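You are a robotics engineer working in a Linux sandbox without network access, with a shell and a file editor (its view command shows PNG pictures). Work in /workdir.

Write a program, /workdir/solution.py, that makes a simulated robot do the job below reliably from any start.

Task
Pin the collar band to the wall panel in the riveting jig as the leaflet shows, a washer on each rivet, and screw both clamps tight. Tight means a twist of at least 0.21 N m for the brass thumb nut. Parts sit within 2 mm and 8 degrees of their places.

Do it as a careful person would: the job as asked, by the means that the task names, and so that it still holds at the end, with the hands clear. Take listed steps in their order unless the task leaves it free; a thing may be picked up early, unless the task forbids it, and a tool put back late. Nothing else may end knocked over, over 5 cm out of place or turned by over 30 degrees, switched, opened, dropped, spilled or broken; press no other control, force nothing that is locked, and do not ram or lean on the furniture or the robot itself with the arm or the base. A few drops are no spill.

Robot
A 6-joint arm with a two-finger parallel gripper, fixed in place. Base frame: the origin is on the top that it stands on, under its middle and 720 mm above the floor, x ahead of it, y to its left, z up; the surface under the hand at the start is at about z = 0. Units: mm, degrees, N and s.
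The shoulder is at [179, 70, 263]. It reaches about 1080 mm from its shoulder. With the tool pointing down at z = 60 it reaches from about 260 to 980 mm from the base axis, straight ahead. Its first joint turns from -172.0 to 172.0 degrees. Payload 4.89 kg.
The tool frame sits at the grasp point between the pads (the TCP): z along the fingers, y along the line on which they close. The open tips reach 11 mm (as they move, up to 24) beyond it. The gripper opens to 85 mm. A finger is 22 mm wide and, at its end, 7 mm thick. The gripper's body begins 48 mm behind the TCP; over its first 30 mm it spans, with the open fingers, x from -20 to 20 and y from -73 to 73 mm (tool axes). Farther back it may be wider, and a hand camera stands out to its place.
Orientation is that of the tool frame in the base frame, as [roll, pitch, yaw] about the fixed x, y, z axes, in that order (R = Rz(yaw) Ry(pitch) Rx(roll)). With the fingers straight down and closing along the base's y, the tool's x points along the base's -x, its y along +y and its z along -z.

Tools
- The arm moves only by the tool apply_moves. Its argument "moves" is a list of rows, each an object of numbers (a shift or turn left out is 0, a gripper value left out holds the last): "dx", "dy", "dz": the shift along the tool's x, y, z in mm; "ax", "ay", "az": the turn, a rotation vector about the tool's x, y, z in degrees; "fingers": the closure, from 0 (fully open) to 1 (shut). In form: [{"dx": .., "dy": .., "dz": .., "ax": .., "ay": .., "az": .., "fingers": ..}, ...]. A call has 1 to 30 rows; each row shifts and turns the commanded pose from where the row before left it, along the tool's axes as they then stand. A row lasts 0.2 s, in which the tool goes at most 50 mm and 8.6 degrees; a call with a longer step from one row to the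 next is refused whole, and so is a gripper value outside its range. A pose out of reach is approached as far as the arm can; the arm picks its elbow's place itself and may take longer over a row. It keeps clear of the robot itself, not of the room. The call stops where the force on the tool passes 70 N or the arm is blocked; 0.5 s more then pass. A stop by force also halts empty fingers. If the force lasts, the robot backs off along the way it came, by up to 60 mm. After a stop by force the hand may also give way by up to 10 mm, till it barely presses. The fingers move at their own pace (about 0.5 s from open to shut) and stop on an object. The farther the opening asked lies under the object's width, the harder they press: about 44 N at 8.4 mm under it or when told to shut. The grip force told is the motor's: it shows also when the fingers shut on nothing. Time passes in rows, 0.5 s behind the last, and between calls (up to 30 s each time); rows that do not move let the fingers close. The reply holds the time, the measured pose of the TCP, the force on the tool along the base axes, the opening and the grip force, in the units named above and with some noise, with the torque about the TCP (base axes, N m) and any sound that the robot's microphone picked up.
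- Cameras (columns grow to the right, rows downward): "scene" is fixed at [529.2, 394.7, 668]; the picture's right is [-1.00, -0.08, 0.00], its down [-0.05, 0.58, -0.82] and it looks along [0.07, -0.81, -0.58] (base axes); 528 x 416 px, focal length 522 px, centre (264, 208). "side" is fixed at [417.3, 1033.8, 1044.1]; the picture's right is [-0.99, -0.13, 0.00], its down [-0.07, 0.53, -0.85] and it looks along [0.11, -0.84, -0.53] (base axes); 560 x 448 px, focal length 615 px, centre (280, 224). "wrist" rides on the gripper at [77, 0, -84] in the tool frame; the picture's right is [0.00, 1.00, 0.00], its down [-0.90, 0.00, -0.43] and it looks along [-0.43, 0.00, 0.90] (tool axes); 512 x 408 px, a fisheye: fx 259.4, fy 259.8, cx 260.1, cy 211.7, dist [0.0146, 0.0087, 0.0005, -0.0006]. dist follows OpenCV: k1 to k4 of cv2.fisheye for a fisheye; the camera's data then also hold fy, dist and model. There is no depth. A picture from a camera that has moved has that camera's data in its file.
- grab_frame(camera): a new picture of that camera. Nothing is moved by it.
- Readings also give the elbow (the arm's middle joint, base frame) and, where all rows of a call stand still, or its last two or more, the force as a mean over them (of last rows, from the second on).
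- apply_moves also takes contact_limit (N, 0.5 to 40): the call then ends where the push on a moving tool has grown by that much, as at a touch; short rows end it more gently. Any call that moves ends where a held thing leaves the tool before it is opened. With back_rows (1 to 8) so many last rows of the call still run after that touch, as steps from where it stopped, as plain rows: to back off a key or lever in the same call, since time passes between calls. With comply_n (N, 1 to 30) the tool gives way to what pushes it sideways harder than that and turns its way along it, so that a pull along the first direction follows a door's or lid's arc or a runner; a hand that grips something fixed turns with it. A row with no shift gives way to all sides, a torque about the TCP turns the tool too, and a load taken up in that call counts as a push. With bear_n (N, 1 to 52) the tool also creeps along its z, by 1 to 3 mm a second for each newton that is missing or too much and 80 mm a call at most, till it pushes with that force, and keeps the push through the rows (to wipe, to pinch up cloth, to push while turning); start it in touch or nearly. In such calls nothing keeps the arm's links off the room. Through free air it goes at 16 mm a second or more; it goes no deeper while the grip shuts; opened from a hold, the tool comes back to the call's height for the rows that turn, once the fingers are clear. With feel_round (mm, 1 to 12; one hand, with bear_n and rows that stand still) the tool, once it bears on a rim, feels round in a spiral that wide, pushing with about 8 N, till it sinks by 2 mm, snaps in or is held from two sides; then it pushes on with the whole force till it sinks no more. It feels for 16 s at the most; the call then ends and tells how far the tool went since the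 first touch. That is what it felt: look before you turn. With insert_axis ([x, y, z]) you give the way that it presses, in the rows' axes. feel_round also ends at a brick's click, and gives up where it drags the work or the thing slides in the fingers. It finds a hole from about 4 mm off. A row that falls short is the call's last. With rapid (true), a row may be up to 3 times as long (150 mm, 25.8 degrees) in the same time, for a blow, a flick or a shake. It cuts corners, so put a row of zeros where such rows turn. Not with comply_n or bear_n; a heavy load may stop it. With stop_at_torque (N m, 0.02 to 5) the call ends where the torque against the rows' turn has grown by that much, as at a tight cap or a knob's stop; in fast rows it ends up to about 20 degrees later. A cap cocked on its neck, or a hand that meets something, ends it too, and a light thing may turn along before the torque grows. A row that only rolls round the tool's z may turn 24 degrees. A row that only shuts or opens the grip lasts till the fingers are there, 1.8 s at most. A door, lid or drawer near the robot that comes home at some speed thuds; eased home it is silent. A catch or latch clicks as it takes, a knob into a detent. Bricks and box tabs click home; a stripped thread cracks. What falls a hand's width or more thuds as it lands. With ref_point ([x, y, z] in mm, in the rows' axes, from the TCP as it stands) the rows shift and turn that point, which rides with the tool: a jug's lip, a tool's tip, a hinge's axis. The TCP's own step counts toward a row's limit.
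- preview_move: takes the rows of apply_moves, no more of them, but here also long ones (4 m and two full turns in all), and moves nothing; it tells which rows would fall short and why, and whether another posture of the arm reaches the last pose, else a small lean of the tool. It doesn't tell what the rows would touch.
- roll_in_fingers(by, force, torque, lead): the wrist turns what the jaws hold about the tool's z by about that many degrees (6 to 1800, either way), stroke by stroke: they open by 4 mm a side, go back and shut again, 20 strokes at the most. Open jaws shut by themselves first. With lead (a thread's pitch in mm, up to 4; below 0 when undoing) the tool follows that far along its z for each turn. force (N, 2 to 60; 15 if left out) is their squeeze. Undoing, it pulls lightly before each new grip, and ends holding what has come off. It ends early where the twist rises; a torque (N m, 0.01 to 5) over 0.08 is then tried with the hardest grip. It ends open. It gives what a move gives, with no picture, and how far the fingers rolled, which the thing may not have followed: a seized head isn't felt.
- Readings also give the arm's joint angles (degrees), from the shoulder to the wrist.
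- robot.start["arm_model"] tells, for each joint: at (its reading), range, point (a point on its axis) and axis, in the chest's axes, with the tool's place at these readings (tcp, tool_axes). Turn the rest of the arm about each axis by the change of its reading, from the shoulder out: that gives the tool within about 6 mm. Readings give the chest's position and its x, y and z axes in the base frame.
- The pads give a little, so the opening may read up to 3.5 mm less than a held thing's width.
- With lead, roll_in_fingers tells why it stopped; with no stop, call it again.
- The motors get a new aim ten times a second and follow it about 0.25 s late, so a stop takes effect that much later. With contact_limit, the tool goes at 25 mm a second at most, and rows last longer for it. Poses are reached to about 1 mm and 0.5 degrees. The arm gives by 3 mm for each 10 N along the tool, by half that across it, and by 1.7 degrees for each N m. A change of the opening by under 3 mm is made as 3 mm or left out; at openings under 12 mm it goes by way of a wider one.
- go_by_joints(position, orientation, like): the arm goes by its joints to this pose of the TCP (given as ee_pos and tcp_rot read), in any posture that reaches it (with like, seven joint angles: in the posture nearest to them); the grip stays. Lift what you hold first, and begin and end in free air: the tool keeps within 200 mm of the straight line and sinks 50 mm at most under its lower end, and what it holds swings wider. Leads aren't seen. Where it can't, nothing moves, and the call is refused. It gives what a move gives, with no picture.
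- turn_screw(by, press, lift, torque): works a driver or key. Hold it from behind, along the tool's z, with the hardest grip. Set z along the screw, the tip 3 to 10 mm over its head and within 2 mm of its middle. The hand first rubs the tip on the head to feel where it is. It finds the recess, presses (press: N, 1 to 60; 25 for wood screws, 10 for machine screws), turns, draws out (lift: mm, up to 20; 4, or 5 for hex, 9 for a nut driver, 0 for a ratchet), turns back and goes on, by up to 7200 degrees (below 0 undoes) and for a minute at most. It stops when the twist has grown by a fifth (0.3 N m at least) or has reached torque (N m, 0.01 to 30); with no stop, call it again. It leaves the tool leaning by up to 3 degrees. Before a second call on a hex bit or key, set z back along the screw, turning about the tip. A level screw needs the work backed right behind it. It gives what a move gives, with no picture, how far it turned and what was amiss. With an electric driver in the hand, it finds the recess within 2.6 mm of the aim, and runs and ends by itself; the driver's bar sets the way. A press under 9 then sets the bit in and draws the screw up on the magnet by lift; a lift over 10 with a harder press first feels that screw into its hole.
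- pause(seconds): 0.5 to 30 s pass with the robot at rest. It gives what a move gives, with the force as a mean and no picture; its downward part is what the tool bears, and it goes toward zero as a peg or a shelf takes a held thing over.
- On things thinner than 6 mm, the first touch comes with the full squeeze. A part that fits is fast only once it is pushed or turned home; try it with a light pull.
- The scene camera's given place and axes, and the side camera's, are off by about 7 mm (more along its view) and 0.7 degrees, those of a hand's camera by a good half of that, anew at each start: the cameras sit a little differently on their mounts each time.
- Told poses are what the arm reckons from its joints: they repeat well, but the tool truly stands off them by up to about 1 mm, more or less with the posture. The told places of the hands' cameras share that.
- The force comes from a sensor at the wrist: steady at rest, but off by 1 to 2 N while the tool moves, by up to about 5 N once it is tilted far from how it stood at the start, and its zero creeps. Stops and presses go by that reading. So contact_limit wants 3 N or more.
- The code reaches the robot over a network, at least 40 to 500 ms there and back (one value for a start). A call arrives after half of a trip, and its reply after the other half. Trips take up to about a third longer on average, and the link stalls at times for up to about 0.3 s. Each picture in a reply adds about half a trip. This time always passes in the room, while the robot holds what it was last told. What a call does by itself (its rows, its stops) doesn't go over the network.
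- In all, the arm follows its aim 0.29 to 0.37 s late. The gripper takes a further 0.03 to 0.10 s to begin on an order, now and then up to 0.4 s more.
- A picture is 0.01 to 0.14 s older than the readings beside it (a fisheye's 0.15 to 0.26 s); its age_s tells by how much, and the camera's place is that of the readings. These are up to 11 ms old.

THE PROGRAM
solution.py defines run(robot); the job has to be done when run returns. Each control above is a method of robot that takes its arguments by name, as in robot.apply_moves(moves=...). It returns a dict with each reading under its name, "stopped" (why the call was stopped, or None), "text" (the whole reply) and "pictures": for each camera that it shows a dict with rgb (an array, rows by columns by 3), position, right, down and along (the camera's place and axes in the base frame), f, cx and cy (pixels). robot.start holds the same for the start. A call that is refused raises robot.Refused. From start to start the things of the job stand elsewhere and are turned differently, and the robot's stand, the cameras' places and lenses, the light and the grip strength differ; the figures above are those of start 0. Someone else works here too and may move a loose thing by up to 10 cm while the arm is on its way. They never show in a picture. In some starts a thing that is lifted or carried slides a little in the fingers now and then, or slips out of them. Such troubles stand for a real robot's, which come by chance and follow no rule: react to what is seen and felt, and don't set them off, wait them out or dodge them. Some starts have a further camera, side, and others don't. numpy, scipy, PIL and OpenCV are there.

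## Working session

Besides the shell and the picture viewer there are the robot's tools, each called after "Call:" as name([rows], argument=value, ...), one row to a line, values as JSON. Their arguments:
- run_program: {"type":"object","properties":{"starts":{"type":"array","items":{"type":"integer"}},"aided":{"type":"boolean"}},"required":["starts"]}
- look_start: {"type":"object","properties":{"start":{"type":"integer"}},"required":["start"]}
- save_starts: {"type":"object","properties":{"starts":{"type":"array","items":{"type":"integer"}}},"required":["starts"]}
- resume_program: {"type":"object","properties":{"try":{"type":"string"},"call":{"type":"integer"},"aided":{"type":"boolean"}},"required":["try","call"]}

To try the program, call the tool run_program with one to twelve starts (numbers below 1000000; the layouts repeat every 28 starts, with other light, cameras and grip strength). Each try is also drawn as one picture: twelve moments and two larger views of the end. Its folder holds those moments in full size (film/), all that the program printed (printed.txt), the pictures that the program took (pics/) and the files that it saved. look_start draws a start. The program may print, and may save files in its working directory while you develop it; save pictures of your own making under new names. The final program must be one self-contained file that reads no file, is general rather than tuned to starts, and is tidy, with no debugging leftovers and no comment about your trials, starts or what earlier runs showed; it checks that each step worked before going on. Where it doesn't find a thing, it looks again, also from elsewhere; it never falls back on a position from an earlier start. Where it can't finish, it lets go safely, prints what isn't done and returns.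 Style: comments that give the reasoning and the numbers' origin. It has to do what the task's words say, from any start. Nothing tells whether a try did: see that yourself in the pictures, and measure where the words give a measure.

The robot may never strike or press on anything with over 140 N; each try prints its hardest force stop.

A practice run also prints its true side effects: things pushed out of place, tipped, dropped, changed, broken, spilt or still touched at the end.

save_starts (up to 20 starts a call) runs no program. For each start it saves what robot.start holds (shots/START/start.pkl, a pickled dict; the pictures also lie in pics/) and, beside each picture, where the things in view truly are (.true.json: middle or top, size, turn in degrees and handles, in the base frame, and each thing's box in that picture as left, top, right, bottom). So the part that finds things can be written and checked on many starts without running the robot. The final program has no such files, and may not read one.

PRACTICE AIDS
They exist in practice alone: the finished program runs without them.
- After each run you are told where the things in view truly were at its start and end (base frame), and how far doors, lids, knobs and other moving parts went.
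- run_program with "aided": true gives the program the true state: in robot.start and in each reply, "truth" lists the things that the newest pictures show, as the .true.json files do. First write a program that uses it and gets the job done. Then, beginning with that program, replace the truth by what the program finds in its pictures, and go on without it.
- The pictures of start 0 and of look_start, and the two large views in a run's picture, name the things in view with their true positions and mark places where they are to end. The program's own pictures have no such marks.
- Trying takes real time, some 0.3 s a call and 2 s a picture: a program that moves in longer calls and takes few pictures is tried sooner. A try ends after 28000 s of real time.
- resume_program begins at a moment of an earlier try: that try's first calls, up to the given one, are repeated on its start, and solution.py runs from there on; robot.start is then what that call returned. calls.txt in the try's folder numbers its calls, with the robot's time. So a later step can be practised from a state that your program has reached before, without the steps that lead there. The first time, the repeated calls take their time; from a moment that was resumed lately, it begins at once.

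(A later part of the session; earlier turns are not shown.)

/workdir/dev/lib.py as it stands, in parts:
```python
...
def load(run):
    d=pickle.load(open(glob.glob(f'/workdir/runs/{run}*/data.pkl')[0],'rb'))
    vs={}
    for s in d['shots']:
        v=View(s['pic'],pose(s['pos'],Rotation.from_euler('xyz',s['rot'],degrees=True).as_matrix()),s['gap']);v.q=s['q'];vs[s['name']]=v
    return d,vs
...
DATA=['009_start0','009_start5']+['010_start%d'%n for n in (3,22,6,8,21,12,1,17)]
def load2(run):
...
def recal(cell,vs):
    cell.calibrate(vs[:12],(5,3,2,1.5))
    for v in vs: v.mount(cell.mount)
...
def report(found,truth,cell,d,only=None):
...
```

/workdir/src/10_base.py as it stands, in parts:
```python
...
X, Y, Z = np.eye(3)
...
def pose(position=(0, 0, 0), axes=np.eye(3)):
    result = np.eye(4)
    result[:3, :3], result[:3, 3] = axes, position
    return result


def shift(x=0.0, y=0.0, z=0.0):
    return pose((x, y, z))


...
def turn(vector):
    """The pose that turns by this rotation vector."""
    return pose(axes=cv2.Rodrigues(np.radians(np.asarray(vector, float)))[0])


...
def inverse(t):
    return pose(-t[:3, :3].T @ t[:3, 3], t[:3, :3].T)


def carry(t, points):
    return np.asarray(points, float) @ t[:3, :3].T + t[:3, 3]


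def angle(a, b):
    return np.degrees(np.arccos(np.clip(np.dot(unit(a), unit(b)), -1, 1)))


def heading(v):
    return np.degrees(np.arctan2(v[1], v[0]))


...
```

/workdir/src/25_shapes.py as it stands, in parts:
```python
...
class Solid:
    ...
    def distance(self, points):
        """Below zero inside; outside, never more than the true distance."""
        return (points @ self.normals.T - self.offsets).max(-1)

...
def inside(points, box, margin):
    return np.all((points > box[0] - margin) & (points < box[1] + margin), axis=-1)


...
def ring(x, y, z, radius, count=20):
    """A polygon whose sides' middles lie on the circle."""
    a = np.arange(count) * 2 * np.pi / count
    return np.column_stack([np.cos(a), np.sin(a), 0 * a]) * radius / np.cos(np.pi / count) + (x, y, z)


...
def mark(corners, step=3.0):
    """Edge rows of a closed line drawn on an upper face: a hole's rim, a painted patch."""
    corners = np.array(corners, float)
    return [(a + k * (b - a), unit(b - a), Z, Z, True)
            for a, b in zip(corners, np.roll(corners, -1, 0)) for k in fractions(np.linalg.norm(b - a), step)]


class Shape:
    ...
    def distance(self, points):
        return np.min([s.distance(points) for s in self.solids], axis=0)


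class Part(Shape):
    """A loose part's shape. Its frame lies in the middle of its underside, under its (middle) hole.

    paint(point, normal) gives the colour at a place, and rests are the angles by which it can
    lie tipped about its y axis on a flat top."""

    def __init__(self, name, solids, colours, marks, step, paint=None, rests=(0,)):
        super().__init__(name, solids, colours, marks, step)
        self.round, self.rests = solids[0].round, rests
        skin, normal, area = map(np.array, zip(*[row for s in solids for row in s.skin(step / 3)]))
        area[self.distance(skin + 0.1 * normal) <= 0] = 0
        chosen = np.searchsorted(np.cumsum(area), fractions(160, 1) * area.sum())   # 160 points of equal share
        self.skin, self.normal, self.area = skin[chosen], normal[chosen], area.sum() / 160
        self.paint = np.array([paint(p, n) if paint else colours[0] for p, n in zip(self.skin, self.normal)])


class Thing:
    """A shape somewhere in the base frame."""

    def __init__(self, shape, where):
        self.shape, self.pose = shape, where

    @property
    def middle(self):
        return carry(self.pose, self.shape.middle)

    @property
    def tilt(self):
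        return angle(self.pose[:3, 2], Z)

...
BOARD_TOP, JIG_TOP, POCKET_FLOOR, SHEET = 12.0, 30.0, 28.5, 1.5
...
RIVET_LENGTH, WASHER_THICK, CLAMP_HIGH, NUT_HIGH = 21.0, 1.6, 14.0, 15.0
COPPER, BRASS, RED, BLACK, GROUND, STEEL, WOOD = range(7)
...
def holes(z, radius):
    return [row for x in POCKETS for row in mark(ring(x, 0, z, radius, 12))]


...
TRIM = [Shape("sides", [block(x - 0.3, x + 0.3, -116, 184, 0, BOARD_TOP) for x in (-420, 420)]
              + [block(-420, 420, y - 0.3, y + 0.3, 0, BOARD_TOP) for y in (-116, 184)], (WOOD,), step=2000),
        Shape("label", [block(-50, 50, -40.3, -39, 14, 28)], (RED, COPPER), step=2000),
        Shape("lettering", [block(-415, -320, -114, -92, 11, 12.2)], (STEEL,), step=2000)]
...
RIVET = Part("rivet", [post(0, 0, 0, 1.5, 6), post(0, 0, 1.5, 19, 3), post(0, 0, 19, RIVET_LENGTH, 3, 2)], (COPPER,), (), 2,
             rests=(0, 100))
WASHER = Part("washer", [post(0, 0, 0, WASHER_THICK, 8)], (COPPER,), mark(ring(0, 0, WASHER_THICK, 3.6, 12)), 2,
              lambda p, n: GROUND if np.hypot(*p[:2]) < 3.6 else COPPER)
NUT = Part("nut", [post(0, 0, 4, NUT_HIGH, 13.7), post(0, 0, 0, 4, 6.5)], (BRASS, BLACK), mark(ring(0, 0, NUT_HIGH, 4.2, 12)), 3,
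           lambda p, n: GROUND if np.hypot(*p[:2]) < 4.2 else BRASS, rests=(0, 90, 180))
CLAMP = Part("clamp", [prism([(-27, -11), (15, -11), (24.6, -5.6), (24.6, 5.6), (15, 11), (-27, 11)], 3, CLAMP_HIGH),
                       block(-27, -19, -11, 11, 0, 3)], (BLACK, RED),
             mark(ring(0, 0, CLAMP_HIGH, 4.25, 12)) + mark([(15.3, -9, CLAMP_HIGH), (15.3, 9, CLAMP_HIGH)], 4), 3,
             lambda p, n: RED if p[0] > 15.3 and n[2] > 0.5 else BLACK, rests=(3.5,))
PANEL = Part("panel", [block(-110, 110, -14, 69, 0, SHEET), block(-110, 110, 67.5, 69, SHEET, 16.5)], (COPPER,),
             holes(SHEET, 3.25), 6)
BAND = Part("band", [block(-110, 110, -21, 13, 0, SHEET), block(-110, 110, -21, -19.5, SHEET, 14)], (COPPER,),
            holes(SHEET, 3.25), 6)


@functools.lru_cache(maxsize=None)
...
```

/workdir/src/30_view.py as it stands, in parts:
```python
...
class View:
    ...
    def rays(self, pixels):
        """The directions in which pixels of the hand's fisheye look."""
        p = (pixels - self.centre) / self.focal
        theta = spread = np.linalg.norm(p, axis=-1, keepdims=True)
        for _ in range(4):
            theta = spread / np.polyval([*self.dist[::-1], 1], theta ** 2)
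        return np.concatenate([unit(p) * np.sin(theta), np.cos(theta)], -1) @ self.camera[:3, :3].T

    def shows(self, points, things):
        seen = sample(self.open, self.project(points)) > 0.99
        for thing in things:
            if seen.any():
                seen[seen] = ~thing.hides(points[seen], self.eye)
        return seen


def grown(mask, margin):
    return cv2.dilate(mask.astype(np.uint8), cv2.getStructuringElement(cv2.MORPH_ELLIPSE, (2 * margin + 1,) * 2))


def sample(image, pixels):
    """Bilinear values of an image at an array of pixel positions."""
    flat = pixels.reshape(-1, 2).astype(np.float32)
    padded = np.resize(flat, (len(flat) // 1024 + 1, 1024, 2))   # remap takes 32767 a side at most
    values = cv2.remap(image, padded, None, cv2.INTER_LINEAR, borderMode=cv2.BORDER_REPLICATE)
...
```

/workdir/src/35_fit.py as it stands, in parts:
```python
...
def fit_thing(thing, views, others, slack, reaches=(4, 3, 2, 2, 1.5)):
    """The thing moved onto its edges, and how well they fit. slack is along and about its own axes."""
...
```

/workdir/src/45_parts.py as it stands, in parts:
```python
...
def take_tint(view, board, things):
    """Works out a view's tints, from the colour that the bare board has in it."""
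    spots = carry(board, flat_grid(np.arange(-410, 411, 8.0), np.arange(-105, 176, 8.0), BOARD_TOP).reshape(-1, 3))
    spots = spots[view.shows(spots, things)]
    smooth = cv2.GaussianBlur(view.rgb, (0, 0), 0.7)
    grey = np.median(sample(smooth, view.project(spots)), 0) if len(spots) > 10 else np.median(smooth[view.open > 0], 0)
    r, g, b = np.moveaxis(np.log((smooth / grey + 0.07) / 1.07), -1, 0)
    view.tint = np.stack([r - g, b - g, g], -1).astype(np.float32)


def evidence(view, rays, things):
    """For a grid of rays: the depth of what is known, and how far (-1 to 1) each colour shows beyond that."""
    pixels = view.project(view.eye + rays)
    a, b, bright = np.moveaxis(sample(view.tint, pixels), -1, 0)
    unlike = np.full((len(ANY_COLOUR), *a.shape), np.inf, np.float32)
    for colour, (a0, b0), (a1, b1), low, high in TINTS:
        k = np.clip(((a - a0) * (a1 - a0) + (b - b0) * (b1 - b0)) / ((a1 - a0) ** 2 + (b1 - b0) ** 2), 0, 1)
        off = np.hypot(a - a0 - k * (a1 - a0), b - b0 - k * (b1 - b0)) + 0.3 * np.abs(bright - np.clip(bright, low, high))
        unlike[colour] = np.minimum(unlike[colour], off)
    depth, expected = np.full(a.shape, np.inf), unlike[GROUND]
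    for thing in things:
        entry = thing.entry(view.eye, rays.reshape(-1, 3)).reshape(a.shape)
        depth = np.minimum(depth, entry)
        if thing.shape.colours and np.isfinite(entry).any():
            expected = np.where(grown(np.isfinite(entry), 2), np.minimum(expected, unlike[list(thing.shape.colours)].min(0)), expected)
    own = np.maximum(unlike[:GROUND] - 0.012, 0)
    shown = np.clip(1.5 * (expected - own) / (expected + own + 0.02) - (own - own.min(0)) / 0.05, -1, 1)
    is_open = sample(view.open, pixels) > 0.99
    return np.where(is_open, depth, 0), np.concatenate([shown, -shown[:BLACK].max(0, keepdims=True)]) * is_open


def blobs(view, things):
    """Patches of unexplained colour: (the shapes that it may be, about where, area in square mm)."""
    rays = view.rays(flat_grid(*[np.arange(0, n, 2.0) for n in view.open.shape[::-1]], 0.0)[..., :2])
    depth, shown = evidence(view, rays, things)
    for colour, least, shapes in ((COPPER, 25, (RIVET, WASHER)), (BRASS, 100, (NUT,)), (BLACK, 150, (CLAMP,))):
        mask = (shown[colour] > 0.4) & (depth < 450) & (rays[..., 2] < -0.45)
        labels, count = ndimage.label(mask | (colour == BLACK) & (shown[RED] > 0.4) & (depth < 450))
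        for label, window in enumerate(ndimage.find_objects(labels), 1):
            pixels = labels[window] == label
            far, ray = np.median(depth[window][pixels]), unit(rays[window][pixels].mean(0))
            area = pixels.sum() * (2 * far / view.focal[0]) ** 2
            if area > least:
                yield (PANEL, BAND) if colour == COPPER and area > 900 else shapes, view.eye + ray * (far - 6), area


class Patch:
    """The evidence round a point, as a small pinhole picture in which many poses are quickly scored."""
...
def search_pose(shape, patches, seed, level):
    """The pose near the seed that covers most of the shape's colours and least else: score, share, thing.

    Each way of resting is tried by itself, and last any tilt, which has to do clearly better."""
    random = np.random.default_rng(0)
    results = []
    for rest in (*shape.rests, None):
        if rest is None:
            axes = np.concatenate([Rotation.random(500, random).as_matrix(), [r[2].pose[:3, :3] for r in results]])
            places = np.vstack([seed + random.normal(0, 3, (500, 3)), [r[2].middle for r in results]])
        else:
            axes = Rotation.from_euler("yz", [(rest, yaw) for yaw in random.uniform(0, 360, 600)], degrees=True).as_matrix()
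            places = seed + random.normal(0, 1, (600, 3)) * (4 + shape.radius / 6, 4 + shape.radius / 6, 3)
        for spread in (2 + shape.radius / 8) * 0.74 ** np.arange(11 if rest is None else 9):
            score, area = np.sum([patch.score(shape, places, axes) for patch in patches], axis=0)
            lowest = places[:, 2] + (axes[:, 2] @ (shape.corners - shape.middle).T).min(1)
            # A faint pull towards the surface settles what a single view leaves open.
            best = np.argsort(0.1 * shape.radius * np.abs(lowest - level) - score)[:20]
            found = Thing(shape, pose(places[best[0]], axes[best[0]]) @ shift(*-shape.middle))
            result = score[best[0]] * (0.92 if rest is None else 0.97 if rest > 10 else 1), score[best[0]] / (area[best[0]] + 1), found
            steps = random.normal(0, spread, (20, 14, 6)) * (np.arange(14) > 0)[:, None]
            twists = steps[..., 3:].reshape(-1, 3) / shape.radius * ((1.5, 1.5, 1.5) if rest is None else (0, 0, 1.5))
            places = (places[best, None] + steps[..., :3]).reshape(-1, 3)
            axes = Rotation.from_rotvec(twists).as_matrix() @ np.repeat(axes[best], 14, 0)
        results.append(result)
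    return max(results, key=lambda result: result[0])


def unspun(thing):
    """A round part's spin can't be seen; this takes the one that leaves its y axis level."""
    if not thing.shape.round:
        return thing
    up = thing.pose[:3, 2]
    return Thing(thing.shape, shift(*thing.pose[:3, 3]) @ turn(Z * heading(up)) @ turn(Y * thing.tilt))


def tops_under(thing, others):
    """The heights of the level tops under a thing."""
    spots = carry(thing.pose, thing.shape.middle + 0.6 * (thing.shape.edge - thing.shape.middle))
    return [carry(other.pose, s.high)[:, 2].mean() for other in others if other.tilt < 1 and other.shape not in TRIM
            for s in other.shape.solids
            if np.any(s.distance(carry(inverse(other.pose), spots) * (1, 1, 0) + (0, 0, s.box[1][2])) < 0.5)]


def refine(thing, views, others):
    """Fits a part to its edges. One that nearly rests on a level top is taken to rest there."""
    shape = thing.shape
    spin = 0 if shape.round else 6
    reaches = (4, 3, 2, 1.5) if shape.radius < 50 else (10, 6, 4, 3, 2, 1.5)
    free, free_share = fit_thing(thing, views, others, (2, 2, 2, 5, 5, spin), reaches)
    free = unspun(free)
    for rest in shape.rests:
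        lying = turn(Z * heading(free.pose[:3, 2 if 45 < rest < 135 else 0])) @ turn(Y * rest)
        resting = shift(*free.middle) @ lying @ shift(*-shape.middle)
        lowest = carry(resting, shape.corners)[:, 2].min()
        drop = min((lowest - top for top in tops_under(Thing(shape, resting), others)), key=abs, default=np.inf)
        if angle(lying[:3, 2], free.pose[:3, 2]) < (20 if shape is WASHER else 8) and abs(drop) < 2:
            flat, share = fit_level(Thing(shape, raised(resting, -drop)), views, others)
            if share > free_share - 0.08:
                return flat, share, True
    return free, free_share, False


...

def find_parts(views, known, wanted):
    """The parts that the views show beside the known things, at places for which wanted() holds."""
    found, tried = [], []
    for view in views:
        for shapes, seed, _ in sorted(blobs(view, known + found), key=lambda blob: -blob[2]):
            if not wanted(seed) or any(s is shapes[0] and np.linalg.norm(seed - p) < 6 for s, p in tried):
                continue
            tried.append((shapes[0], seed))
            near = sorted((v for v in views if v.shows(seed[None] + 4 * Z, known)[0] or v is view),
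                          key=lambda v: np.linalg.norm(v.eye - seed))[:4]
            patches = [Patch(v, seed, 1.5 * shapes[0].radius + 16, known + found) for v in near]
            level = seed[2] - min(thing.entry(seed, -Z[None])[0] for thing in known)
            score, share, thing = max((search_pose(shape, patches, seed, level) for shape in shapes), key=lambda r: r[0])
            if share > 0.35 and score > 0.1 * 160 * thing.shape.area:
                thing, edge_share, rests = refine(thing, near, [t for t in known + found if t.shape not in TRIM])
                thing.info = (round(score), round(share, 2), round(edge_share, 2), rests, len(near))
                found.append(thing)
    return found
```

```bash
cd /workdir && cat src/50_cell.py dev/lib.py dev/collect2.py dev/fake.py; cat tmp.py
```

```text
# ---------------------------------------------------------------------------
# The cell: what is where, and how to move and look without touching it
# ---------------------------------------------------------------------------

def rows_between(a, b):
    """About how many rows it takes from one pose to another."""
    return max(np.linalg.norm(b[:3, 3] - a[:3, 3]) / Arm.ROW_MM, np.linalg.norm(turn_of(inverse(a) @ b)) / Arm.ROW_DEG)


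class Cell:
    def __init__(self, robot):
        self.robot, self.arm = robot, Arm(robot)
        self.mount = np.eye(4)   # the hand camera's true place in its told frame
        self.board = None
        self.fixtures, self.loose, self.seated = [], [], []
        self.load = None         # the part in the fingers, in the tool frame
        wrist = robot.start["pictures"]["wrist"]
        self.eye = carry(inverse(self.arm.pose), wrist["position"])

    def set_board(self, board):
        self.board = board
        self.fixtures = [Thing(s, board) for s in (BENCH, WALLS, LEAFLET, BOARD, JIG, POSTS, WOODWORK)]
        self.fixtures.append(Thing(STAND, np.eye(4)))

    @property
    def things(self):
        return self.fixtures + self.seated + self.loose

    def room(self, t, gap, within, load=None, skip=None):
        """The clearance of the hand and its load at a pose; 0 if the arm can't stand there."""
        solved = self.arm.solve(t)
        if solved is None:
            return 0.0
        joints = np.vstack([solved[1], carry(t, (0, 0, -190))])
        links = np.vstack([np.linspace(a, b, 5) for a, b in zip(joints, joints[1:])])
        if any(thing.clearance(links, 70) < 70 for thing in self.fixtures[:3]):   # the housings' radius is 60 mm
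            return 0.0
        for mover in [Thing(hand_shape(round(gap)), t)] + ([Thing(load.shape, t @ load.pose)] if load else []):
            for thing in self.things:
                if thing is not skip and within > 0:
                    within = mover.gap_to(thing, within)
        return within

    def route(self, goal):
        """Legs of poses to the goal that keep clear of everything: direct, else over a higher way."""
        start, gap = self.arm.pose, self.arm.gap
        need = 0.7 * min(self.room(t, gap, 14, self.load) for t in (start, goal))
        over_jig = carry(self.board, (40, 0, 0))[:2]
        for height, detour in itertools.product((0, 90, 130, 200, 350), (False, True)):
            high = [raised(t, max(height - t[2, 3], 0)) for t in (start, goal)]
            if detour:
                high.insert(1, pose((*over_jig, max(height, 130)), hand_down(heading(goal[:3, 0]))[:3, :3]))
            stops = [start, *high, goal]
            legs = [self.arm.path(a, b) for a, b in zip(stops, stops[1:]) if not np.allclose(a, b)]
            if all(legs) and all(self.room(t, gap, need, self.load) >= need
                                 for t in itertools.chain(*[halved([start] + sum(legs, []))[1:-1]])):
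                return legs
        return None

    def travel(self, goal):
        legs = self.route(goal)
        if legs is None:
            raise Trouble("there is no free way for the hand")
        stopped = self.arm.follow([t for leg in legs for t in leg + leg[-1:]], rest=1)
        if stopped or np.linalg.norm(self.arm.pose[:3, 3] - goal[:3, 3]) > 4:
            raise Trouble(f"the hand did not arrive ({stopped or 'it fell short'})")

    def picture(self):
        return View(self.robot.grab_frame(camera="wrist")["pictures"]["wrist"], self.arm.pose, self.arm.gap, self.mount)

    def look_at(self, point, distance, unlike=(), yaws=range(0, 360, 15), sights=((20, 0), (12, 28), (12, -28), (-8, 0))):
        """A picture of the point from the nearest free place that differs from the earlier views.

        A sight is where the point lies for the camera: degrees towards the fingers and sideways."""
        start, options = self.arm.pose, []
        for yaw, pitch, (inward, sideways) in itertools.product(yaws, (0, -20, 20, 40), sights):
            sight = carry(turn(-Y * inward) @ turn(X * sideways), Z)
            t = shift(*point) @ hand_down(yaw + heading(self.board[:3, 0]), pitch) @ shift(*-(self.eye + distance * sight))
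            direction = t[:3, :3] @ sight
            apart = min([angle(direction, point - view.eye) for view in unlike], default=90)
            options.append((rows_between(start, t) + max(35 - apart, 0) + max(angle(direction, -Z) - 35, 0)
                            + abs(pitch) / 10 + abs(inward - 20) / 20, t))
        for _, t in sorted(options, key=lambda option: option[0]):
            in_sight = not any(thing.hides(point[None], carry(t, self.eye))[0] for thing in self.fixtures[:5])
            if in_sight and self.room(t, self.arm.gap, 15, self.load) >= 15 and self.route(t):
                self.travel(t)
                return self.picture()
        return None

    def find_board(self):
        """Finds the board roughly in the first pictures, then exactly, along with the camera's error."""
        arm = self.arm
        first = [View(p, arm.pose if name == "wrist" else None, arm.gap)
                 for name, p in self.robot.start["pictures"].items() if name != "side"]
        self.set_board(search_board(first, (100, 0), 900, np.arange(0, 360, 3), 10))
        jig = carry(self.board, (0, 17, JIG_TOP + 1))
        views = [self.look_at(jig, 380, sights=[(12, 0)], yaws=(90, 270))]
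        for cell, reach, yaws in ((5, 90, np.arange(-8, 8.1, 1)), (2, 10, np.arange(-1, 1.1, 0.5))):
            self.set_board(search_board(views, self.board[:2, 3], reach, heading(self.board[:3, 0]) + yaws, cell))
        facing = heading(self.board[:3, :3].T @ arm.pose[:3, 0])
        onward = -1 if arm.state["joint angles"][6] > 0 else 1
        for k in range(3):
            views.append(self.look_at(carry(self.board, (0, 17, JIG_TOP + 1)), 210, sights=[(15, 0)], yaws=[facing - 90 * k * onward]))
        self.calibrate([v for v in views if v], (16, 12, 8, 5, 3, 2, 1.5))
        return views

    def calibrate(self, views, reaches):
        """Fits the board's place and the camera's mount. Each view may be off by the arm's 0.3 mm."""
        def arrange(n):
            things = [Thing(s, self.board @ nudge(n[:6])) for s in (JIG, POSTS)]
            return [(things[0], view, shift(*own) @ view.told @ self.mount @ nudge(n[6:12]), things[1:])
                    for view, own in zip(views, n[12:].reshape(-1, 3))]

        numbers, shares = fit_edges(arrange, [10, 10, 0, 0, 0, 3, 4, 4, 6, 0.5, 0.5, 0.5] + [0.3] * 3 * len(views), reaches)
        self.set_board(self.board @ nudge(numbers[:6]))
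        self.mount = self.mount @ nudge(numbers[6:12])
        for view in views:
            view.mount(self.mount)
        return shares


def halved(poses):
    """The poses, with one half way between each two."""
    middles = [pose((a[:3, 3] + b[:3, 3]) / 2, a[:3, :3]) for a, b in zip(poses, poses[1:])]
    return [t for pair in zip(poses, middles) for t in pair] + poses[-1:]
import glob,pickle,sys
for f in sorted(glob.glob('/workdir/src/*.py')): exec(compile(open(f).read(),f,'exec'))
def load(run):
    d=pickle.load(open(glob.glob(f'/workdir/runs/{run}*/data.pkl')[0],'rb'))
    vs={}
    for s in d['shots']:
        v=View(s['pic'],pose(s['pos'],Rotation.from_euler('xyz',s['rot'],degrees=True).as_matrix()),s['gap']);v.q=s['q'];vs[s['name']]=v
    return d,vs
def crop(v,P,r=40,k=6,label=None,marks=None):
    c=np.round(v.project(P)).astype(int)
    im=cv2.copyMakeBorder(v.rgb[:,:,::-1].astype(np.uint8),r+300,r+300,r+300,r+300,cv2.BORDER_CONSTANT)
    c=np.clip(c,-290,700)
    im=cv2.resize(im[c[1]+300:c[1]+2*r+300,c[0]+300:c[0]+2*r+300],(2*r*k,2*r*k),interpolation=cv2.INTER_CUBIC)
    for px,col in marks or []:
        for q in (px-c+r+0.5)*k-0.5:
            if np.abs(q).max()<1e4: cv2.circle(im,tuple(np.round(q*8).astype(int)),8,col,-1,cv2.LINE_AA,3)
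    if label: cv2.putText(im,label,(3,14),0,0.5,(255,255,0),1)
    return im
def sheet(ims,n,name='/workdir/v/a.png'):
    ims=list(ims)+[np.zeros_like(ims[0])]*(-len(ims)%n)
    cv2.imwrite(name,np.vstack([np.hstack(ims[i:i+n]) for i in range(0,len(ims),n)]))
np.set_printoptions(suppress=True,linewidth=170)
DATA=['009_start0','009_start5']+['010_start%d'%n for n in (3,22,6,8,21,12,1,17)]
def load2(run):
    exec(open('/workdir/dev/fake.py').read(),globals())
    d=pickle.load(open(f'/workdir/runs/{run}/data.pkl','rb'))
    cell=Cell(Fake(int(run.split('start')[1].split('_')[0])%28));cell.set_board(d['board']);cell.mount=d['mount']
    vs=[]
    for s in d['shots']:
        v=View(s['pic'],s['hand'],s['gap'],d['mount']);v.name=s['name'];v.truth=s['truth'];vs.append(v)
    p=[t for t in d['truth'] if 'panel' in t['name']][0]
    d['B']=shift(*p['centre'][:2])@turn(Z*p['yaw'])@shift(297,-107.7)
    return d,cell,vs
def recal(cell,vs):
    cell.calibrate(vs[:12],(5,3,2,1.5))
    for v in vs: v.mount(cell.mount)
SH={'rivet':RIVET,'nut':NUT,'clamp':CLAMP,'washer':WASHER,'panel':PANEL,'band':BAND}
def true_thing(t):
    s=SH[t['name'].split()[-1]]
    return Thing(s,shift(*t['centre'])@turn(Z*t['yaw'])@(turn(Y*3.3) if s is CLAMP else np.eye(4))@shift(*-s.middle))
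def report(found,truth,cell,d,only=None):
    out=[];left=list(found)
    for t in truth:
        k=t['name'].split()[-1]
        if k not in SH or (only and not only(t)): continue
        c=carry(cell.board@inverse(d['B']),t['centre'])
        m=[f for f in left if f.shape.name==k and np.linalg.norm(f.middle-c)<12]
        if not m: out.append(f"MISSED {k} {t['centre']} tilt {t['tilt']}");continue
        f=m[0];left.remove(f);e=f.middle-c
        if np.abs(e).max()>1.6 or abs(f.tilt-t['tilt'])>4 or (t['tilt']<4 and not f.info[3]): out.append(f"{k} {t['centre']} err {np.round(e,1)} tilt {f.tilt:.0f}/{t['tilt']} {f.info}")
    return out+[f"EXTRA {f.shape.name} {np.round(carry(inverse(cell.board),f.middle))} {f.info}" for f in left]


import pickle,time,traceback
def run(robot):
    t0=time.time()
    cell=Cell(robot);arm=cell.arm
    out=[];name=['cal']
    pic=cell.picture
    def picture():
        g=robot.grab_frame(camera='wrist');p=g['pictures']['wrist']
        out.append(dict(name=name[0],pic=p,hand=arm.pose,gap=arm.gap,q=arm.state['joint angles'],truth=g.get('truth')))
        return View(p,arm.pose,arm.gap,cell.mount)
    cell.picture=picture
    tr=robot.start['truth']
    try:
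        views=cell.find_board()
        p=[t for t in tr if 'panel' in t['name']][0]
        B=shift(*p['centre'][:2])@turn(Z*p['yaw'])@shift(297,-107.7)
        e=inverse(B)@cell.board
        print('board',np.round(e[:3,3],1),np.round(turn_of(e)[2],2),'mount',np.round(cell.mount[:3,3],1),np.round(turn_of(cell.mount),2),np.round(cell.calibrate([v for v in views if v],(2,1.5)),2),arm.state['time'])
        name[0]='survey'
        for x,y in((-300,100),(-280,-40),(-60,-50),(170,-50),(360,-50),(360,140),(170,140),(-60,140)):
            if not cell.look_at(carry(cell.board,(x,y,20)),250,sights=[(8,0)],yaws=(90,270)) and not cell.look_at(carry(cell.board,(x,y,20)),250): print('no view',x,y)
        todo=[t for t in tr if 'washer' not in t['name'] and 'band' not in t['name']]+[t for t in tr if 'washer' in t['name']][2:3]
        while todo:
            t=min(todo,key=lambda t:np.linalg.norm(np.array(t['centre'])-arm.pose[:3,3]));todo.remove(t)
            name[0]=t['name'].split()[-1]+' %d %d'%tuple(t['centre'][:2]);c=np.array(t['centre'])
            big='panel' in t['name']
            if big: c=carry(cell.board,(-298,50,22))
            v=cell.look_at(c,220 if big else 165)
            if v: v=cell.look_at(c,220 if big else 150,[v])
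            if not v: print('no view',name)
    except Exception: traceback.print_exc()
    pickle.dump(dict(board=cell.board,mount=cell.mount,truth=tr,shots=out),open('data.pkl','wb'))
    print('done',arm.state['time'],round(time.time()-t0),len(out))
"""A kinematic stand-in for the robot, for catching plain errors before a run."""
import pickle,json,numpy as np
from scipy.spatial.transform import Rotation
class Fake:
    class Refused(Exception): pass
    def __init__(s,n):
        s.start=pickle.load(open(f'/workdir/shots/{n}/start.pkl','rb'))
        tr=json.load(open(f'/workdir/shots/{n}/pics/000_scene.true.json'));s.start['truth']=tr if isinstance(tr,list) else tr['things']
        s.st=dict(s.start);s.T=np.eye(4);s.T[:3,3]=s.st['ee_pos'];s.T[:3,:3]=Rotation.from_euler('xyz',s.st['tcp_rot'],degrees=True).as_matrix();s.T0=s.T.copy()
    def apply_moves(s,moves,**k):
        for m in moves:
            d=np.eye(4);d[:3,3]=[m.get(a,0) for a in('dx','dy','dz')];r=[m.get(a,0) for a in('ax','ay','az')]
            assert np.linalg.norm(d[:3,3])<=50 and np.linalg.norm(r)<=8.6,m
            d[:3,:3]=Rotation.from_rotvec(r,degrees=True).as_matrix();s.T=s.T@d
            if 'fingers' in m: s.st['finger_gap']=85*(1-m['fingers'])
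        s.st=dict(s.st,ee_pos=list(s.T[:3,3]),tcp_rot=list(Rotation.from_matrix(s.T[:3,:3]).as_euler('xyz',degrees=True)),time=s.st['time']+.2*len(moves)+.8)
        return s.st
    def grab_frame(s,camera):
        p=dict(s.start['pictures'][camera]);D=s.T@np.linalg.inv(s.T0)
        p['position']=D[:3,:3]@p['position']+D[:3,3]
        for k in('right','down','along'):p[k]=D[:3,:3]@p[k]
        return dict(pictures={camera:p})
exec(open('dev/lib.py').read())
import time
for run in DATA:
    d,cell,vs=load2(run);recal(cell,vs)
    known=cell.fixtures+[Thing(s,cell.board) for s in TRIM]
    t=time.time()
    for v in vs[:12]: take_tint(v,cell.board,known)
    found=find_parts(vs[1:12],known,lambda p:inside(carry(inverse(cell.board),p),((-560,-280,-5),(560,340,70)),np.zeros(3)))
    print(run,len(found),round(time.time()-t,1),'min share',np.round(min(f.info[1] for f in found),2));print('\n'.join('   '+s for s in report(found,d['truth'],cell,d)))
```

View /workdir/start0/pics/000_scene.png

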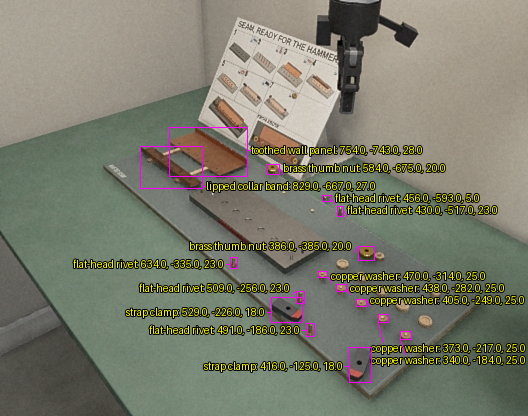

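```bash
cd /workdir && ls runs | head -50; ls runs/010_start3/pics | head -5; python3 -c "
import json
t=json.load(open('shots/0/pics/000_scene.true.json'))
t=t if isinstance(t,list) else t['things']
for x in t: print({k:v for k,v in x.items() if k!='box'})
"
```

```text
003_start3
004_start9
005_start37
006_start37
007_start24
008_start24
009_start0
009_start22
009_start3
009_start5
010_start1
010_start12
010_start17
010_start21
010_start22
010_start3
010_start6
010_start8
000_scene.json
000_scene.png
000_side.json
000_side.png
000_wrist.json
{'name': 'toothed wall panel', 'centre': [754.0, -743.0, 28.0], 'size': [220.0, 83.0, 16.0], 'yaw': 135.0, 'tilt': 0, 'foot_top_z': [20.0, 37.0]}
{'name': 'lipped collar band', 'centre': [829.0, -667.0, 27.0], 'size': [220.0, 34.0, 14.0], 'yaw': 135.0, 'tilt': 0, 'foot_top_z': [20.0, 34.0]}
{'name': 'flat-head rivet', 'centre': [509.0, -256.0, 23.0], 'size': [12.0, 12.0, 21.0], 'yaw': 154.0, 'tilt': 0, 'foot_top_z': [12.0, 33.0]}
{'name': 'copper washer', 'centre': [470.0, -314.0, 25.0], 'size': [17.0, 17.0, 2.0], 'yaw': 135.0, 'tilt': 0, 'foot_top_z': [24.0, 26.0]}
{'name': 'flat-head rivet', 'centre': [456.0, -593.0, 5.0], 'size': [12.0, 12.0, 21.0], 'yaw': 166.0, 'tilt': 100, 'foot_top_z': [-5.0, 14.0]}
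{'name': 'copper washer', 'centre': [438.0, -282.0, 25.0], 'size': [17.0, 17.0, 2.0], 'yaw': 135.0, 'tilt': 0, 'foot_top_z': [24.0, 26.0]}
{'name': 'flat-head rivet', 'centre': [634.0, -335.0, 23.0], 'size': [12.0, 12.0, 21.0], 'yaw': -86.0, 'tilt': 0, 'foot_top_z': [12.0, 33.0]}
{'name': 'copper washer', 'centre': [405.0, -249.0, 25.0], 'size': [17.0, 17.0, 2.0], 'yaw': 135.0, 'tilt': 0, 'foot_top_z': [24.0, 26.0]}
{'name': 'flat-head rivet', 'centre': [430.0, -517.0, 23.0], 'size': [12.0, 12.0, 21.0], 'yaw': 1.0, 'tilt': 0, 'foot_top_z': [12.0, 33.0]}
{'name': 'copper washer', 'centre': [373.0, -217.0, 25.0], 'size': [17.0, 17.0, 2.0], 'yaw': 135.0, 'tilt': 0, 'foot_top_z': [24.0, 26.0]}
{'name': 'flat-head rivet', 'centre': [491.0, -186.0, 23.0], 'size': [12.0, 12.0, 21.0], 'yaw': 148.0, 'tilt': 0, 'foot_top_z': [12.0, 33.0]}
{'name': 'copper washer', 'centre': [340.0, -184.0, 25.0], 'size': [17.0, 17.0, 2.0], 'yaw': 135.0, 'tilt': 0, 'foot_top_z': [24.0, 26.0]}
{'name': 'strap clamp', 'centre': [529.0, -226.0, 18.0], 'size': [52.0, 22.0, 14.0], 'yaw': -34.0, 'tilt': 3, 'foot_top_z': [10.0, 26.0]}
{'name': 'strap clamp', 'centre': [416.0, -125.0, 18.0], 'size': [52.0, 22.0, 14.0], 'yaw': -111.0, 'tilt': 3, 'foot_top_z': [10.0, 26.0]}
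{'name': 'brass thumb nut', 'centre': [386.0, -385.0, 20.0], 'size': [28.0, 28.0, 15.0], 'yaw': -38.0, 'tilt': 0, 'foot_top_z': [12.0, 27.0]}
{'name': 'brass thumb nut', 'centre': [584.0, -675.0, 20.0], 'size': [28.0, 28.0, 15.0], 'yaw': 26.0, 'tilt': 0, 'foot_top_z': [12.0, 27.0]}
```

```bash
cd /workdir && python3 - <<'EOF'
import re
p='src/25_shapes.py';s=open(p).read()
s=s.replace('''    paint(point, normal) gives the colour at a place, and rests are the angles by which it can
    lie tipped about its y axis on a flat top."""

    def __init__(self, name, solids, colours, marks, step, paint=None, rests=(0,)):
        super().__init__(name, solids, colours, marks, step)
        self.round, self.rests = solids[0].round, rests
        skin, normal, area = map(np.array, zip(*[row for s in solids for row in s.skin(step / 3)]))
        area[self.distance(skin + 0.1 * normal) <= 0] = 0
''','''    paint(point, normal) gives the colour at a place, bore is the radius of a hole that one sees
    through, and rests are the angles by which it can lie tipped about its y axis on a flat top."""

    def __init__(self, name, solids, colours, marks, step, paint=None, bore=0.0, rests=(0,)):
        super().__init__(name, solids, colours, marks, step)
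        self.round, self.rests = solids[0].round, rests
        skin, normal, area = map(np.array, zip(*[row for s in solids for row in s.skin(step / 3)]))
        area[(self.distance(skin + 0.1 * normal) <= 0) | (np.hypot(skin[:, 0], skin[:, 1]) < bore)] = 0
''')
s=s.replace('''mark(ring(0, 0, WASHER_THICK, 3.6, 12)), 2,
              lambda p, n: GROUND if np.hypot(*p[:2]) < 3.6 else COPPER)''','''mark(ring(0, 0, WASHER_THICK, 3.6, 12)), 2, bore=3.6)''')
s=s.replace('''           lambda p, n: GROUND if np.hypot(*p[:2]) < 4.2 else BRASS, rests=(0, 90, 180))''','''           bore=4.2, rests=(0, 90, 180))''')
open(p,'w').write(s)

p='src/45_parts.py';s=open(p).read()
a=s.index('    depth, expected = np.full(a.shape, np.inf), unlike[GROUND]');b=s.index('def blobs')
s=s[:a]+'''    depth, expected = np.full(a.shape, np.inf), np.zeros(unlike.shape, bool)
    expected[GROUND] = True
    for thing in things:
        entry = thing.entry(view.eye, rays.reshape(-1, 3)).reshape(a.shape)
        depth = np.minimum(depth, entry)
        if thing.shape.colours and np.isfinite(entry).any():
            expected[list(thing.shape.colours)] |= grown(np.isfinite(entry), 2) > 0
    usual = np.where(expected, unlike, np.inf).min(0)
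    own = np.maximum(unlike[:GROUND] - 0.012 * ~expected[:GROUND], 0)
    shown = np.clip(1.5 * (usual - own) / (usual + own + 0.02) - (own - own.min(0)) / 0.05, -1, 1)
    is_open = sample(view.open, pixels) > 0.99
    return np.where(is_open, depth, 0), shown * is_open


'''+s[b:]
s=s.replace("    for rest in (*shape.rests, None):\n        if rest is None:","    for rest in shape.rests + ((None,) if shape.radius < 50 else ()):\n        if rest is None:")
s=s.replace('''    up = thing.pose[:3, 2]
    return Thing(thing.shape, shift(*thing.pose[:3, 3]) @ turn(Z * heading(up)) @ turn(Y * thing.tilt))''','''    up = thing.pose[:3, 2] * (-1 if thing.shape is WASHER and thing.tilt > 90 else 1)   # a washer has no underside
    return Thing(thing.shape, shift(*thing.middle) @ turn(Z * heading(up)) @ turn(Y * angle(up, Z)) @ shift(*-thing.shape.middle))''')
s=s.replace("    free, free_share = fit_thing(thing, views, others, (2, 2, 2, 5, 5, spin), reaches)","    free, free_share = fit_thing(unspun(thing), views, others, (2, 2, 2, 5, 5, spin), reaches)")
a=s.index('def find_parts')
s=s[:a]+'''def find_parts(views, known, wanted):
    """The parts that the views show beside the known things, at places for which wanted() holds.

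    The sheets come first, since they would pass for any number of small copper parts."""
    found, tried = [], []
    for sheets, view in itertools.product((True, False), views):
        for shapes, seed, _ in sorted(blobs(view, known + found), key=lambda blob: -blob[2]):
            if (PANEL in shapes) != sheets or not wanted(seed):
                continue
            if any(s is shapes and np.linalg.norm(seed - p) < 6 for s, p in tried):
                continue
            tried.append((shapes, seed))
            near = sorted((v for v in views if v.shows(seed[None] + 4 * Z, known)[0] or v is view),
                          key=lambda v: np.linalg.norm(v.eye - seed))[:4]
            patches = [Patch(v, seed, 1.5 * shapes[0].radius + 16, known + found) for v in near]
            level = seed[2] - min(thing.entry(seed, -Z[None])[0] for thing in known)
            score, share, thing = max((search_pose(shape, patches, seed, level) for shape in shapes), key=lambda r: r[0])
            if share > 0.3 and score > 0.1 * 160 * thing.shape.area:
                thing, edge_share, rests = refine(thing, near, [t for t in known + found if t.shape not in TRIM])
                thing.info = (round(score), round(share, 2), round(edge_share, 2), rests, len(near))
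                if edge_share > 0.35:
                    found.append(thing)
    return found
'''
s=s.replace("    for colour, least, shapes in ((COPPER, 25, (RIVET, WASHER)), (BRASS, 100, (NUT,)), (BLACK, 150, (CLAMP,))):","    for colour, least, shapes in ((COPPER, 25, (RIVET, WASHER)), (BRASS, 100, (NUT,)), (BLACK, 150, (CLAMP,))):")
open(p,'w').write(s)

p='dev/lib.py';s=open(p).read()
s=s.replace("turn(Z*t['yaw'])@(turn(Y*3.3)","turn(Z*(t['yaw']+180*(s is CLAMP)))@(turn(Y*3.3)")
s=s.replace("c=carry(cell.board@inverse(d['B']),t['centre'])","c=np.array(t['centre'])")
s=s.replace("if np.abs(e).max()>1.6 or abs(f.tilt-t['tilt'])>4","if np.abs(e).max()>2.2 or abs(f.tilt-t['tilt'])>5")
open(p,'w').write(s)
EOF
cat > tmp.py <<'EOF'
exec(open('dev/lib.py').read())
import time
def one(run):
    d,cell,vs=load2(run);recal(cell,vs)
    known=cell.fixtures+[Thing(s,cell.board) for s in TRIM]
    t=time.time()
    for v in vs[:12]: take_tint(v,cell.board,known)
    found=find_parts(vs[1:12],known,lambda p:inside(carry(inverse(cell.board),p),((-560,-280,-5),(560,340,70)),np.zeros(3)))
    r=report(found,d['truth'],cell,d)
    return f"{run} {len(found)} {time.time()-t:.1f}s min share {min(f.info[1] for f in found):.2f} {min(f.info[2] for f in found):.2f}\n"+''.join('   '+s+'\n' for s in r[:7])
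from multiprocessing import Pool
cv2.setNumThreads(1)
with Pool(2) as p: print(''.join(p.map(one,DATA)).replace('np.float32','').replace('np.float64',''))
EOF
OMP_NUM_THREADS=1 OPENBLAS_NUM_THREADS=1 python3 tmp.py 2>&1 | head -70
```

```text
009_start0 18 23.1s min share 0.31 0.38
   panel [754.0, -743.0, 28.0] err [-7.1  7.9 -0.4] tilt 20/0 (32218, (0.73), (0.54), False, 4)
   MISSED rivet [491.0, -186.0, 23.0] tilt 0
   MISSED washer [340.0, -184.0, 25.0] tilt 0
   EXTRA rivet [-404.   79.   21.] (393, (0.79), (0.38), False, 3)
   EXTRA rivet [ 280. -105.   11.] (210, (0.54), (0.57), False, 4)
   EXTRA rivet [391.   9.  21.] (233, (0.84), (0.69), False, 2)
   EXTRA washer [234. 129.  17.] (52, (0.31), (0.51), False, 4)
009_start5 19 22.1s min share 0.31 0.45
   panel [1058.0, -143.0, 28.0] err [ 0.2  1.6 -0.2] tilt 21/0 (39158, (0.92), (0.52), False, 4)
   EXTRA rivet [-192.  138.   21.] (309, (0.76), (0.45), False, 4)
   EXTRA washer [361. 130.  19.] (129, (0.31), (0.87), False, 4)
   EXTRA washer [235. 131.  20.] (125, (0.37), (0.79), False, 4)
010_start3 17 13.5s min share 0.39 0.46
   EXTRA rivet [298.  59.  14.] (103, (0.39), (0.58), False, 4)
010_start22 16 8.5s min share 0.53 0.55
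   washer [290.0, -645.0, 25.0] err [ 1.7 -1.  -3.2] tilt 0/0 (151, (0.95), (1.0), False, 1)
   washer [290.0, -691.0, 25.0] err [ 1.4 -1.4 -2.8] tilt 1/0 (149, (0.96), (1.0), False, 1)
   rivet [209.0, -884.0, 5.0] err [ 1.3 -0.8 -3.6] tilt 105/100 (184, (0.63), (0.66), False, 2)
010_start6 18 18.6s min share 0.43 0.37
   panel [1058.0, -193.0, 28.0] err [-0.7  1.1 -1.2] tilt 21/0 (33507, (0.8), (0.55), False, 4)
   MISSED washer [371.0, -90.0, 25.0] tilt 0
   EXTRA rivet [-192.  140.   16.] (287, (0.73), (0.37), True, 4)
   EXTRA rivet [390.   7.  24.] (259, (0.88), (0.65), False, 2)
   EXTRA rivet [246.  61.  11.] (149, (0.43), (0.63), False, 4)
010_start8 16 13.8s min share 0.42 0.49
   panel [754.0, -743.0, 28.0] err [-0.3  1.7 -0.5] tilt 21/0 (36934, (0.84), (0.49), False, 4)
   washer [405.0, -249.0, 25.0] err [ 0.  -0.5  0.2] tilt 1/0 (393, (0.82), (0.98), False, 4)
   MISSED washer [340.0, -184.0, 25.0] tilt 0
   EXTRA rivet [390.   8.  23.] (235, (0.83), (0.65), False, 2)
010_start21 17 7.9s min share 0.43 0.37
   panel [1058.0, -293.0, 28.0] err [-0.1  0.  -0.5] tilt 19/0 (35925, (0.87), (0.5), False, 4)
   rivet [386.0, -135.0, 23.0] err [ 0.6 -0.6  0.9] tilt 3/0 (251, (0.85), (0.74), False, 2)
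   nut [780.0, -380.0, 13.0] err [ 1.1 -3.  -3.4] tilt 30/63 (1066, (0.72), (0.56), False, 4)
   EXTRA rivet [-193.  140.   16.] (319, (0.8), (0.37), True, 4)
010_start12 16 13.4s min share 0.39 0.45
   panel [393.0, -142.0, 28.0] err [-0.2  0.1 -1. ] tilt 21/0 (33424, (0.69), (0.45), False, 4)
   MISSED washer [290.0, -829.0, 25.0] tilt 0
   nut [479.0, -774.0, 13.0] err [ 0.9  0.5 -1.7] tilt 88/57 (1193, (0.78), (0.48), False, 4)
   EXTRA rivet [390.   8.  24.] (235, (0.83), (0.67), False, 2)
010_start1 18 12.3s min share 0.38 0.39
   panel [754.0, -743.0, 28.0] err [ 0.1  0.6 -1.6] tilt 20/0 (35069, (0.85), (0.47), False, 4)
   band [829.0, -667.0, 27.0] err [ 1.3 -0.3 -1.6] tilt 1/0 (17546, (0.81), (0.8), False, 4)
   rivet [521.0, -214.0, 23.0] err [ 0.7 -0.7  0.6] tilt 2/0 (421, (0.86), (0.83), False, 4)
   MISSED washer [340.0, -184.0, 25.0] tilt 0
   EXTRA rivet [-194.  142.   16.] (279, (0.78), (0.39), False, 4)
   EXTRA rivet [390.   9.  22.] (237, (0.87), (0.66), False, 2)
   EXTRA rivet [388.  52.  14.] (101, (0.38), (0.68), False, 4)
010_start17 18 26.5s min share 0.38 0.38
   panel [1058.0, -193.0, 28.0] err [-0.5  0.7 -1.1] tilt 20/0 (36805, (0.82), (0.52), False, 4)
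   EXTRA rivet [-192.  140.   16.] (296, (0.76), (0.38), True, 4)
   EXTRA rivet [249.   8.  27.] (79, (0.58), (0.76), False, 1)
```

```bash
cd /workdir && python3 - <<'EOF'
p='src/45_parts.py';s=open(p).read()
a=s.index('def find_parts')
s=s[:a]+'''def identify(shapes, seed, views, known):
    """The part near the seed that colours and edges bear out best, or None."""
    patches = [Patch(view, seed, 1.5 * shapes[0].radius + 16, known) for view in views]
    level = seed[2] - min(thing.entry(seed, -Z[None])[0] for thing in known)
    best = 0.0, None
    for shape in shapes:
        score, share, thing = search_pose(shape, patches, seed, level)
        if share < 0.45 or score < 0.1 * len(shape.skin) * shape.area:
            continue
        # A sheet covers the same ground when it is turned end for end; only its edges tell.
        for spin in (0, 180) if shape in SHEETS else (0,):
            turned = Thing(shape, thing.pose @ shift(*shape.middle) @ turn(Z * spin) @ shift(*-shape.middle))
            fitted = refine(turned, views, known)
            fitted.info = (round(score), round(float(share), 2), round(float(fitted.fit), 2), fitted.rests, len(views))
            if fitted.fit > 0.4 and score * fitted.fit ** 2 > best[0]:
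                best = score * fitted.fit ** 2, fitted
    return best[1]


def find_parts(views, known, wanted):
    """The parts that the views show beside the known things, at places for which wanted() holds.

    The sheets come first, since they would pass for any number of small copper parts."""
    found, tried = [], []
    for sheets, view in itertools.product((True, False), views):
        for shapes, seed, _ in sorted(blobs(view, known + found), key=lambda blob: -blob[2]):
            if (shapes is SHEETS) != sheets or not wanted(seed):
                continue
            if any(s == shapes and np.linalg.norm(seed - p) < 6 for s, p in tried):
                continue
            tried.append((shapes, seed))
            near = [v for v in views if v is view or v.shows(seed[None] + 4 * Z, known)[0]]
            thing = identify(shapes, seed, sorted(near, key=lambda v: np.linalg.norm(v.eye - seed))[:4], known + found)
            if thing:
                found.append(thing)
    return found
'''
s=s.replace("yield (PANEL, BAND) if colour","yield SHEETS if colour")
s=s.replace('''    shape = thing.shape
    spin = 0 if shape.round else 6''','''    shape, others = thing.shape, [other for other in others if other.shape not in TRIM]
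    spin = 0 if shape.round else 6''')
s=s.replace('''                return flat, share, True
    return free, free_share, False''','''                return Thing(shape, flat.pose, share, True)
    return Thing(shape, free.pose, free_share)''')
s=s.replace(" if other.tilt < 1 and other.shape not in TRIM\n"," if other.tilt < 1\n")
open(p,'w').write(s)
p='src/25_shapes.py';s=open(p).read()
s=s.replace('''    """A shape somewhere in the base frame."""

    def __init__(self, shape, where):
        self.shape, self.pose = shape, where
''','''    """A shape somewhere in the base frame; how well its edges fitted, and whether it rests on a level top."""

    def __init__(self, shape, where, fit=1.0, rests=False):
        self.shape, self.pose, self.fit, self.rests = shape, where, fit, rests
''')
s=s.replace('''            holes(SHEET, 3.25), 6)


@functools''','''            holes(SHEET, 3.25), 6)
SHEETS = PANEL, BAND


@functools''')
open(p,'w').write(s)
EOF
OMP_NUM_THREADS=1 OPENBLAS_NUM_THREADS=1 python3 tmp.py 2>&1 | head -70
```

```text
009_start0 16 17.8s min share 0.50 0.57
   panel [754.0, -743.0, 28.0] err [-5.7  5.5  0.2] tilt 0/0 (32218, 0.73, 0.61, True, 4)
   MISSED rivet [491.0, -186.0, 23.0] tilt 0
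   EXTRA rivet [ 280. -105.   11.] (210, 0.54, 0.57, False, 4)
009_start5 16 16.0s min share 0.60 0.65
010_start3 16 9.9s min share 0.52 0.63
010_start22 16 6.6s min share 0.53 0.55
   washer [290.0, -645.0, 25.0] err [ 1.7 -1.  -3.2] tilt 0/0 (151, 0.95, 1.0, False, 1)
   washer [290.0, -691.0, 25.0] err [ 1.4 -1.4 -2.8] tilt 1/0 (149, 0.96, 1.0, False, 1)
   rivet [209.0, -884.0, 5.0] err [ 1.3 -0.8 -3.6] tilt 105/100 (184, 0.63, 0.66, False, 2)
010_start6 16 14.2s min share 0.66 0.61
010_start8 16 10.4s min share 0.55 0.61
   MISSED rivet [395.0, -504.0, 11.0] tilt 0
   washer [405.0, -249.0, 25.0] err [ 0.  -0.5  0.2] tilt 1/0 (393, 0.82, 0.98, False, 4)
   EXTRA washer [125. 191.  -2.] (113, 0.61, 0.61, False, 4)
010_start21 16 6.4s min share 0.52 0.56
   washer [509.0, -190.0, 25.0] err [-0.8 -1.9 -2.9] tilt 0/0 (142, 0.91, 1.0, False, 1)
   rivet [386.0, -135.0, 23.0] err [ 0.6 -0.6  0.9] tilt 3/0 (251, 0.85, 0.74, False, 2)
   nut [780.0, -380.0, 13.0] err [ 1.1 -3.  -3.4] tilt 30/63 (1066, 0.72, 0.56, False, 4)
010_start12 16 10.2s min share 0.52 0.48
   MISSED washer [290.0, -645.0, 25.0] tilt 0
   nut [479.0, -774.0, 13.0] err [ 0.9  0.5 -1.7] tilt 88/57 (1193, 0.78, 0.48, False, 4)
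   EXTRA rivet [206.   4.  17.] (193, 0.52, 0.58, False, 4)
010_start1 16 9.4s min share 0.67 0.64
   band [829.0, -667.0, 27.0] err [ 1.3 -0.3 -1.6] tilt 1/0 (17546, 0.81, 0.8, False, 4)
   rivet [521.0, -214.0, 23.0] err [ 0.7 -0.7  0.6] tilt 2/0 (421, 0.86, 0.83, False, 4)
   washer [340.0, -184.0, 25.0] err [ 0.8 -1.1  0.6] tilt 1/0 (230, 0.78, 0.92, False, 2)
010_start17 16 18.7s min share 0.60 0.69
```

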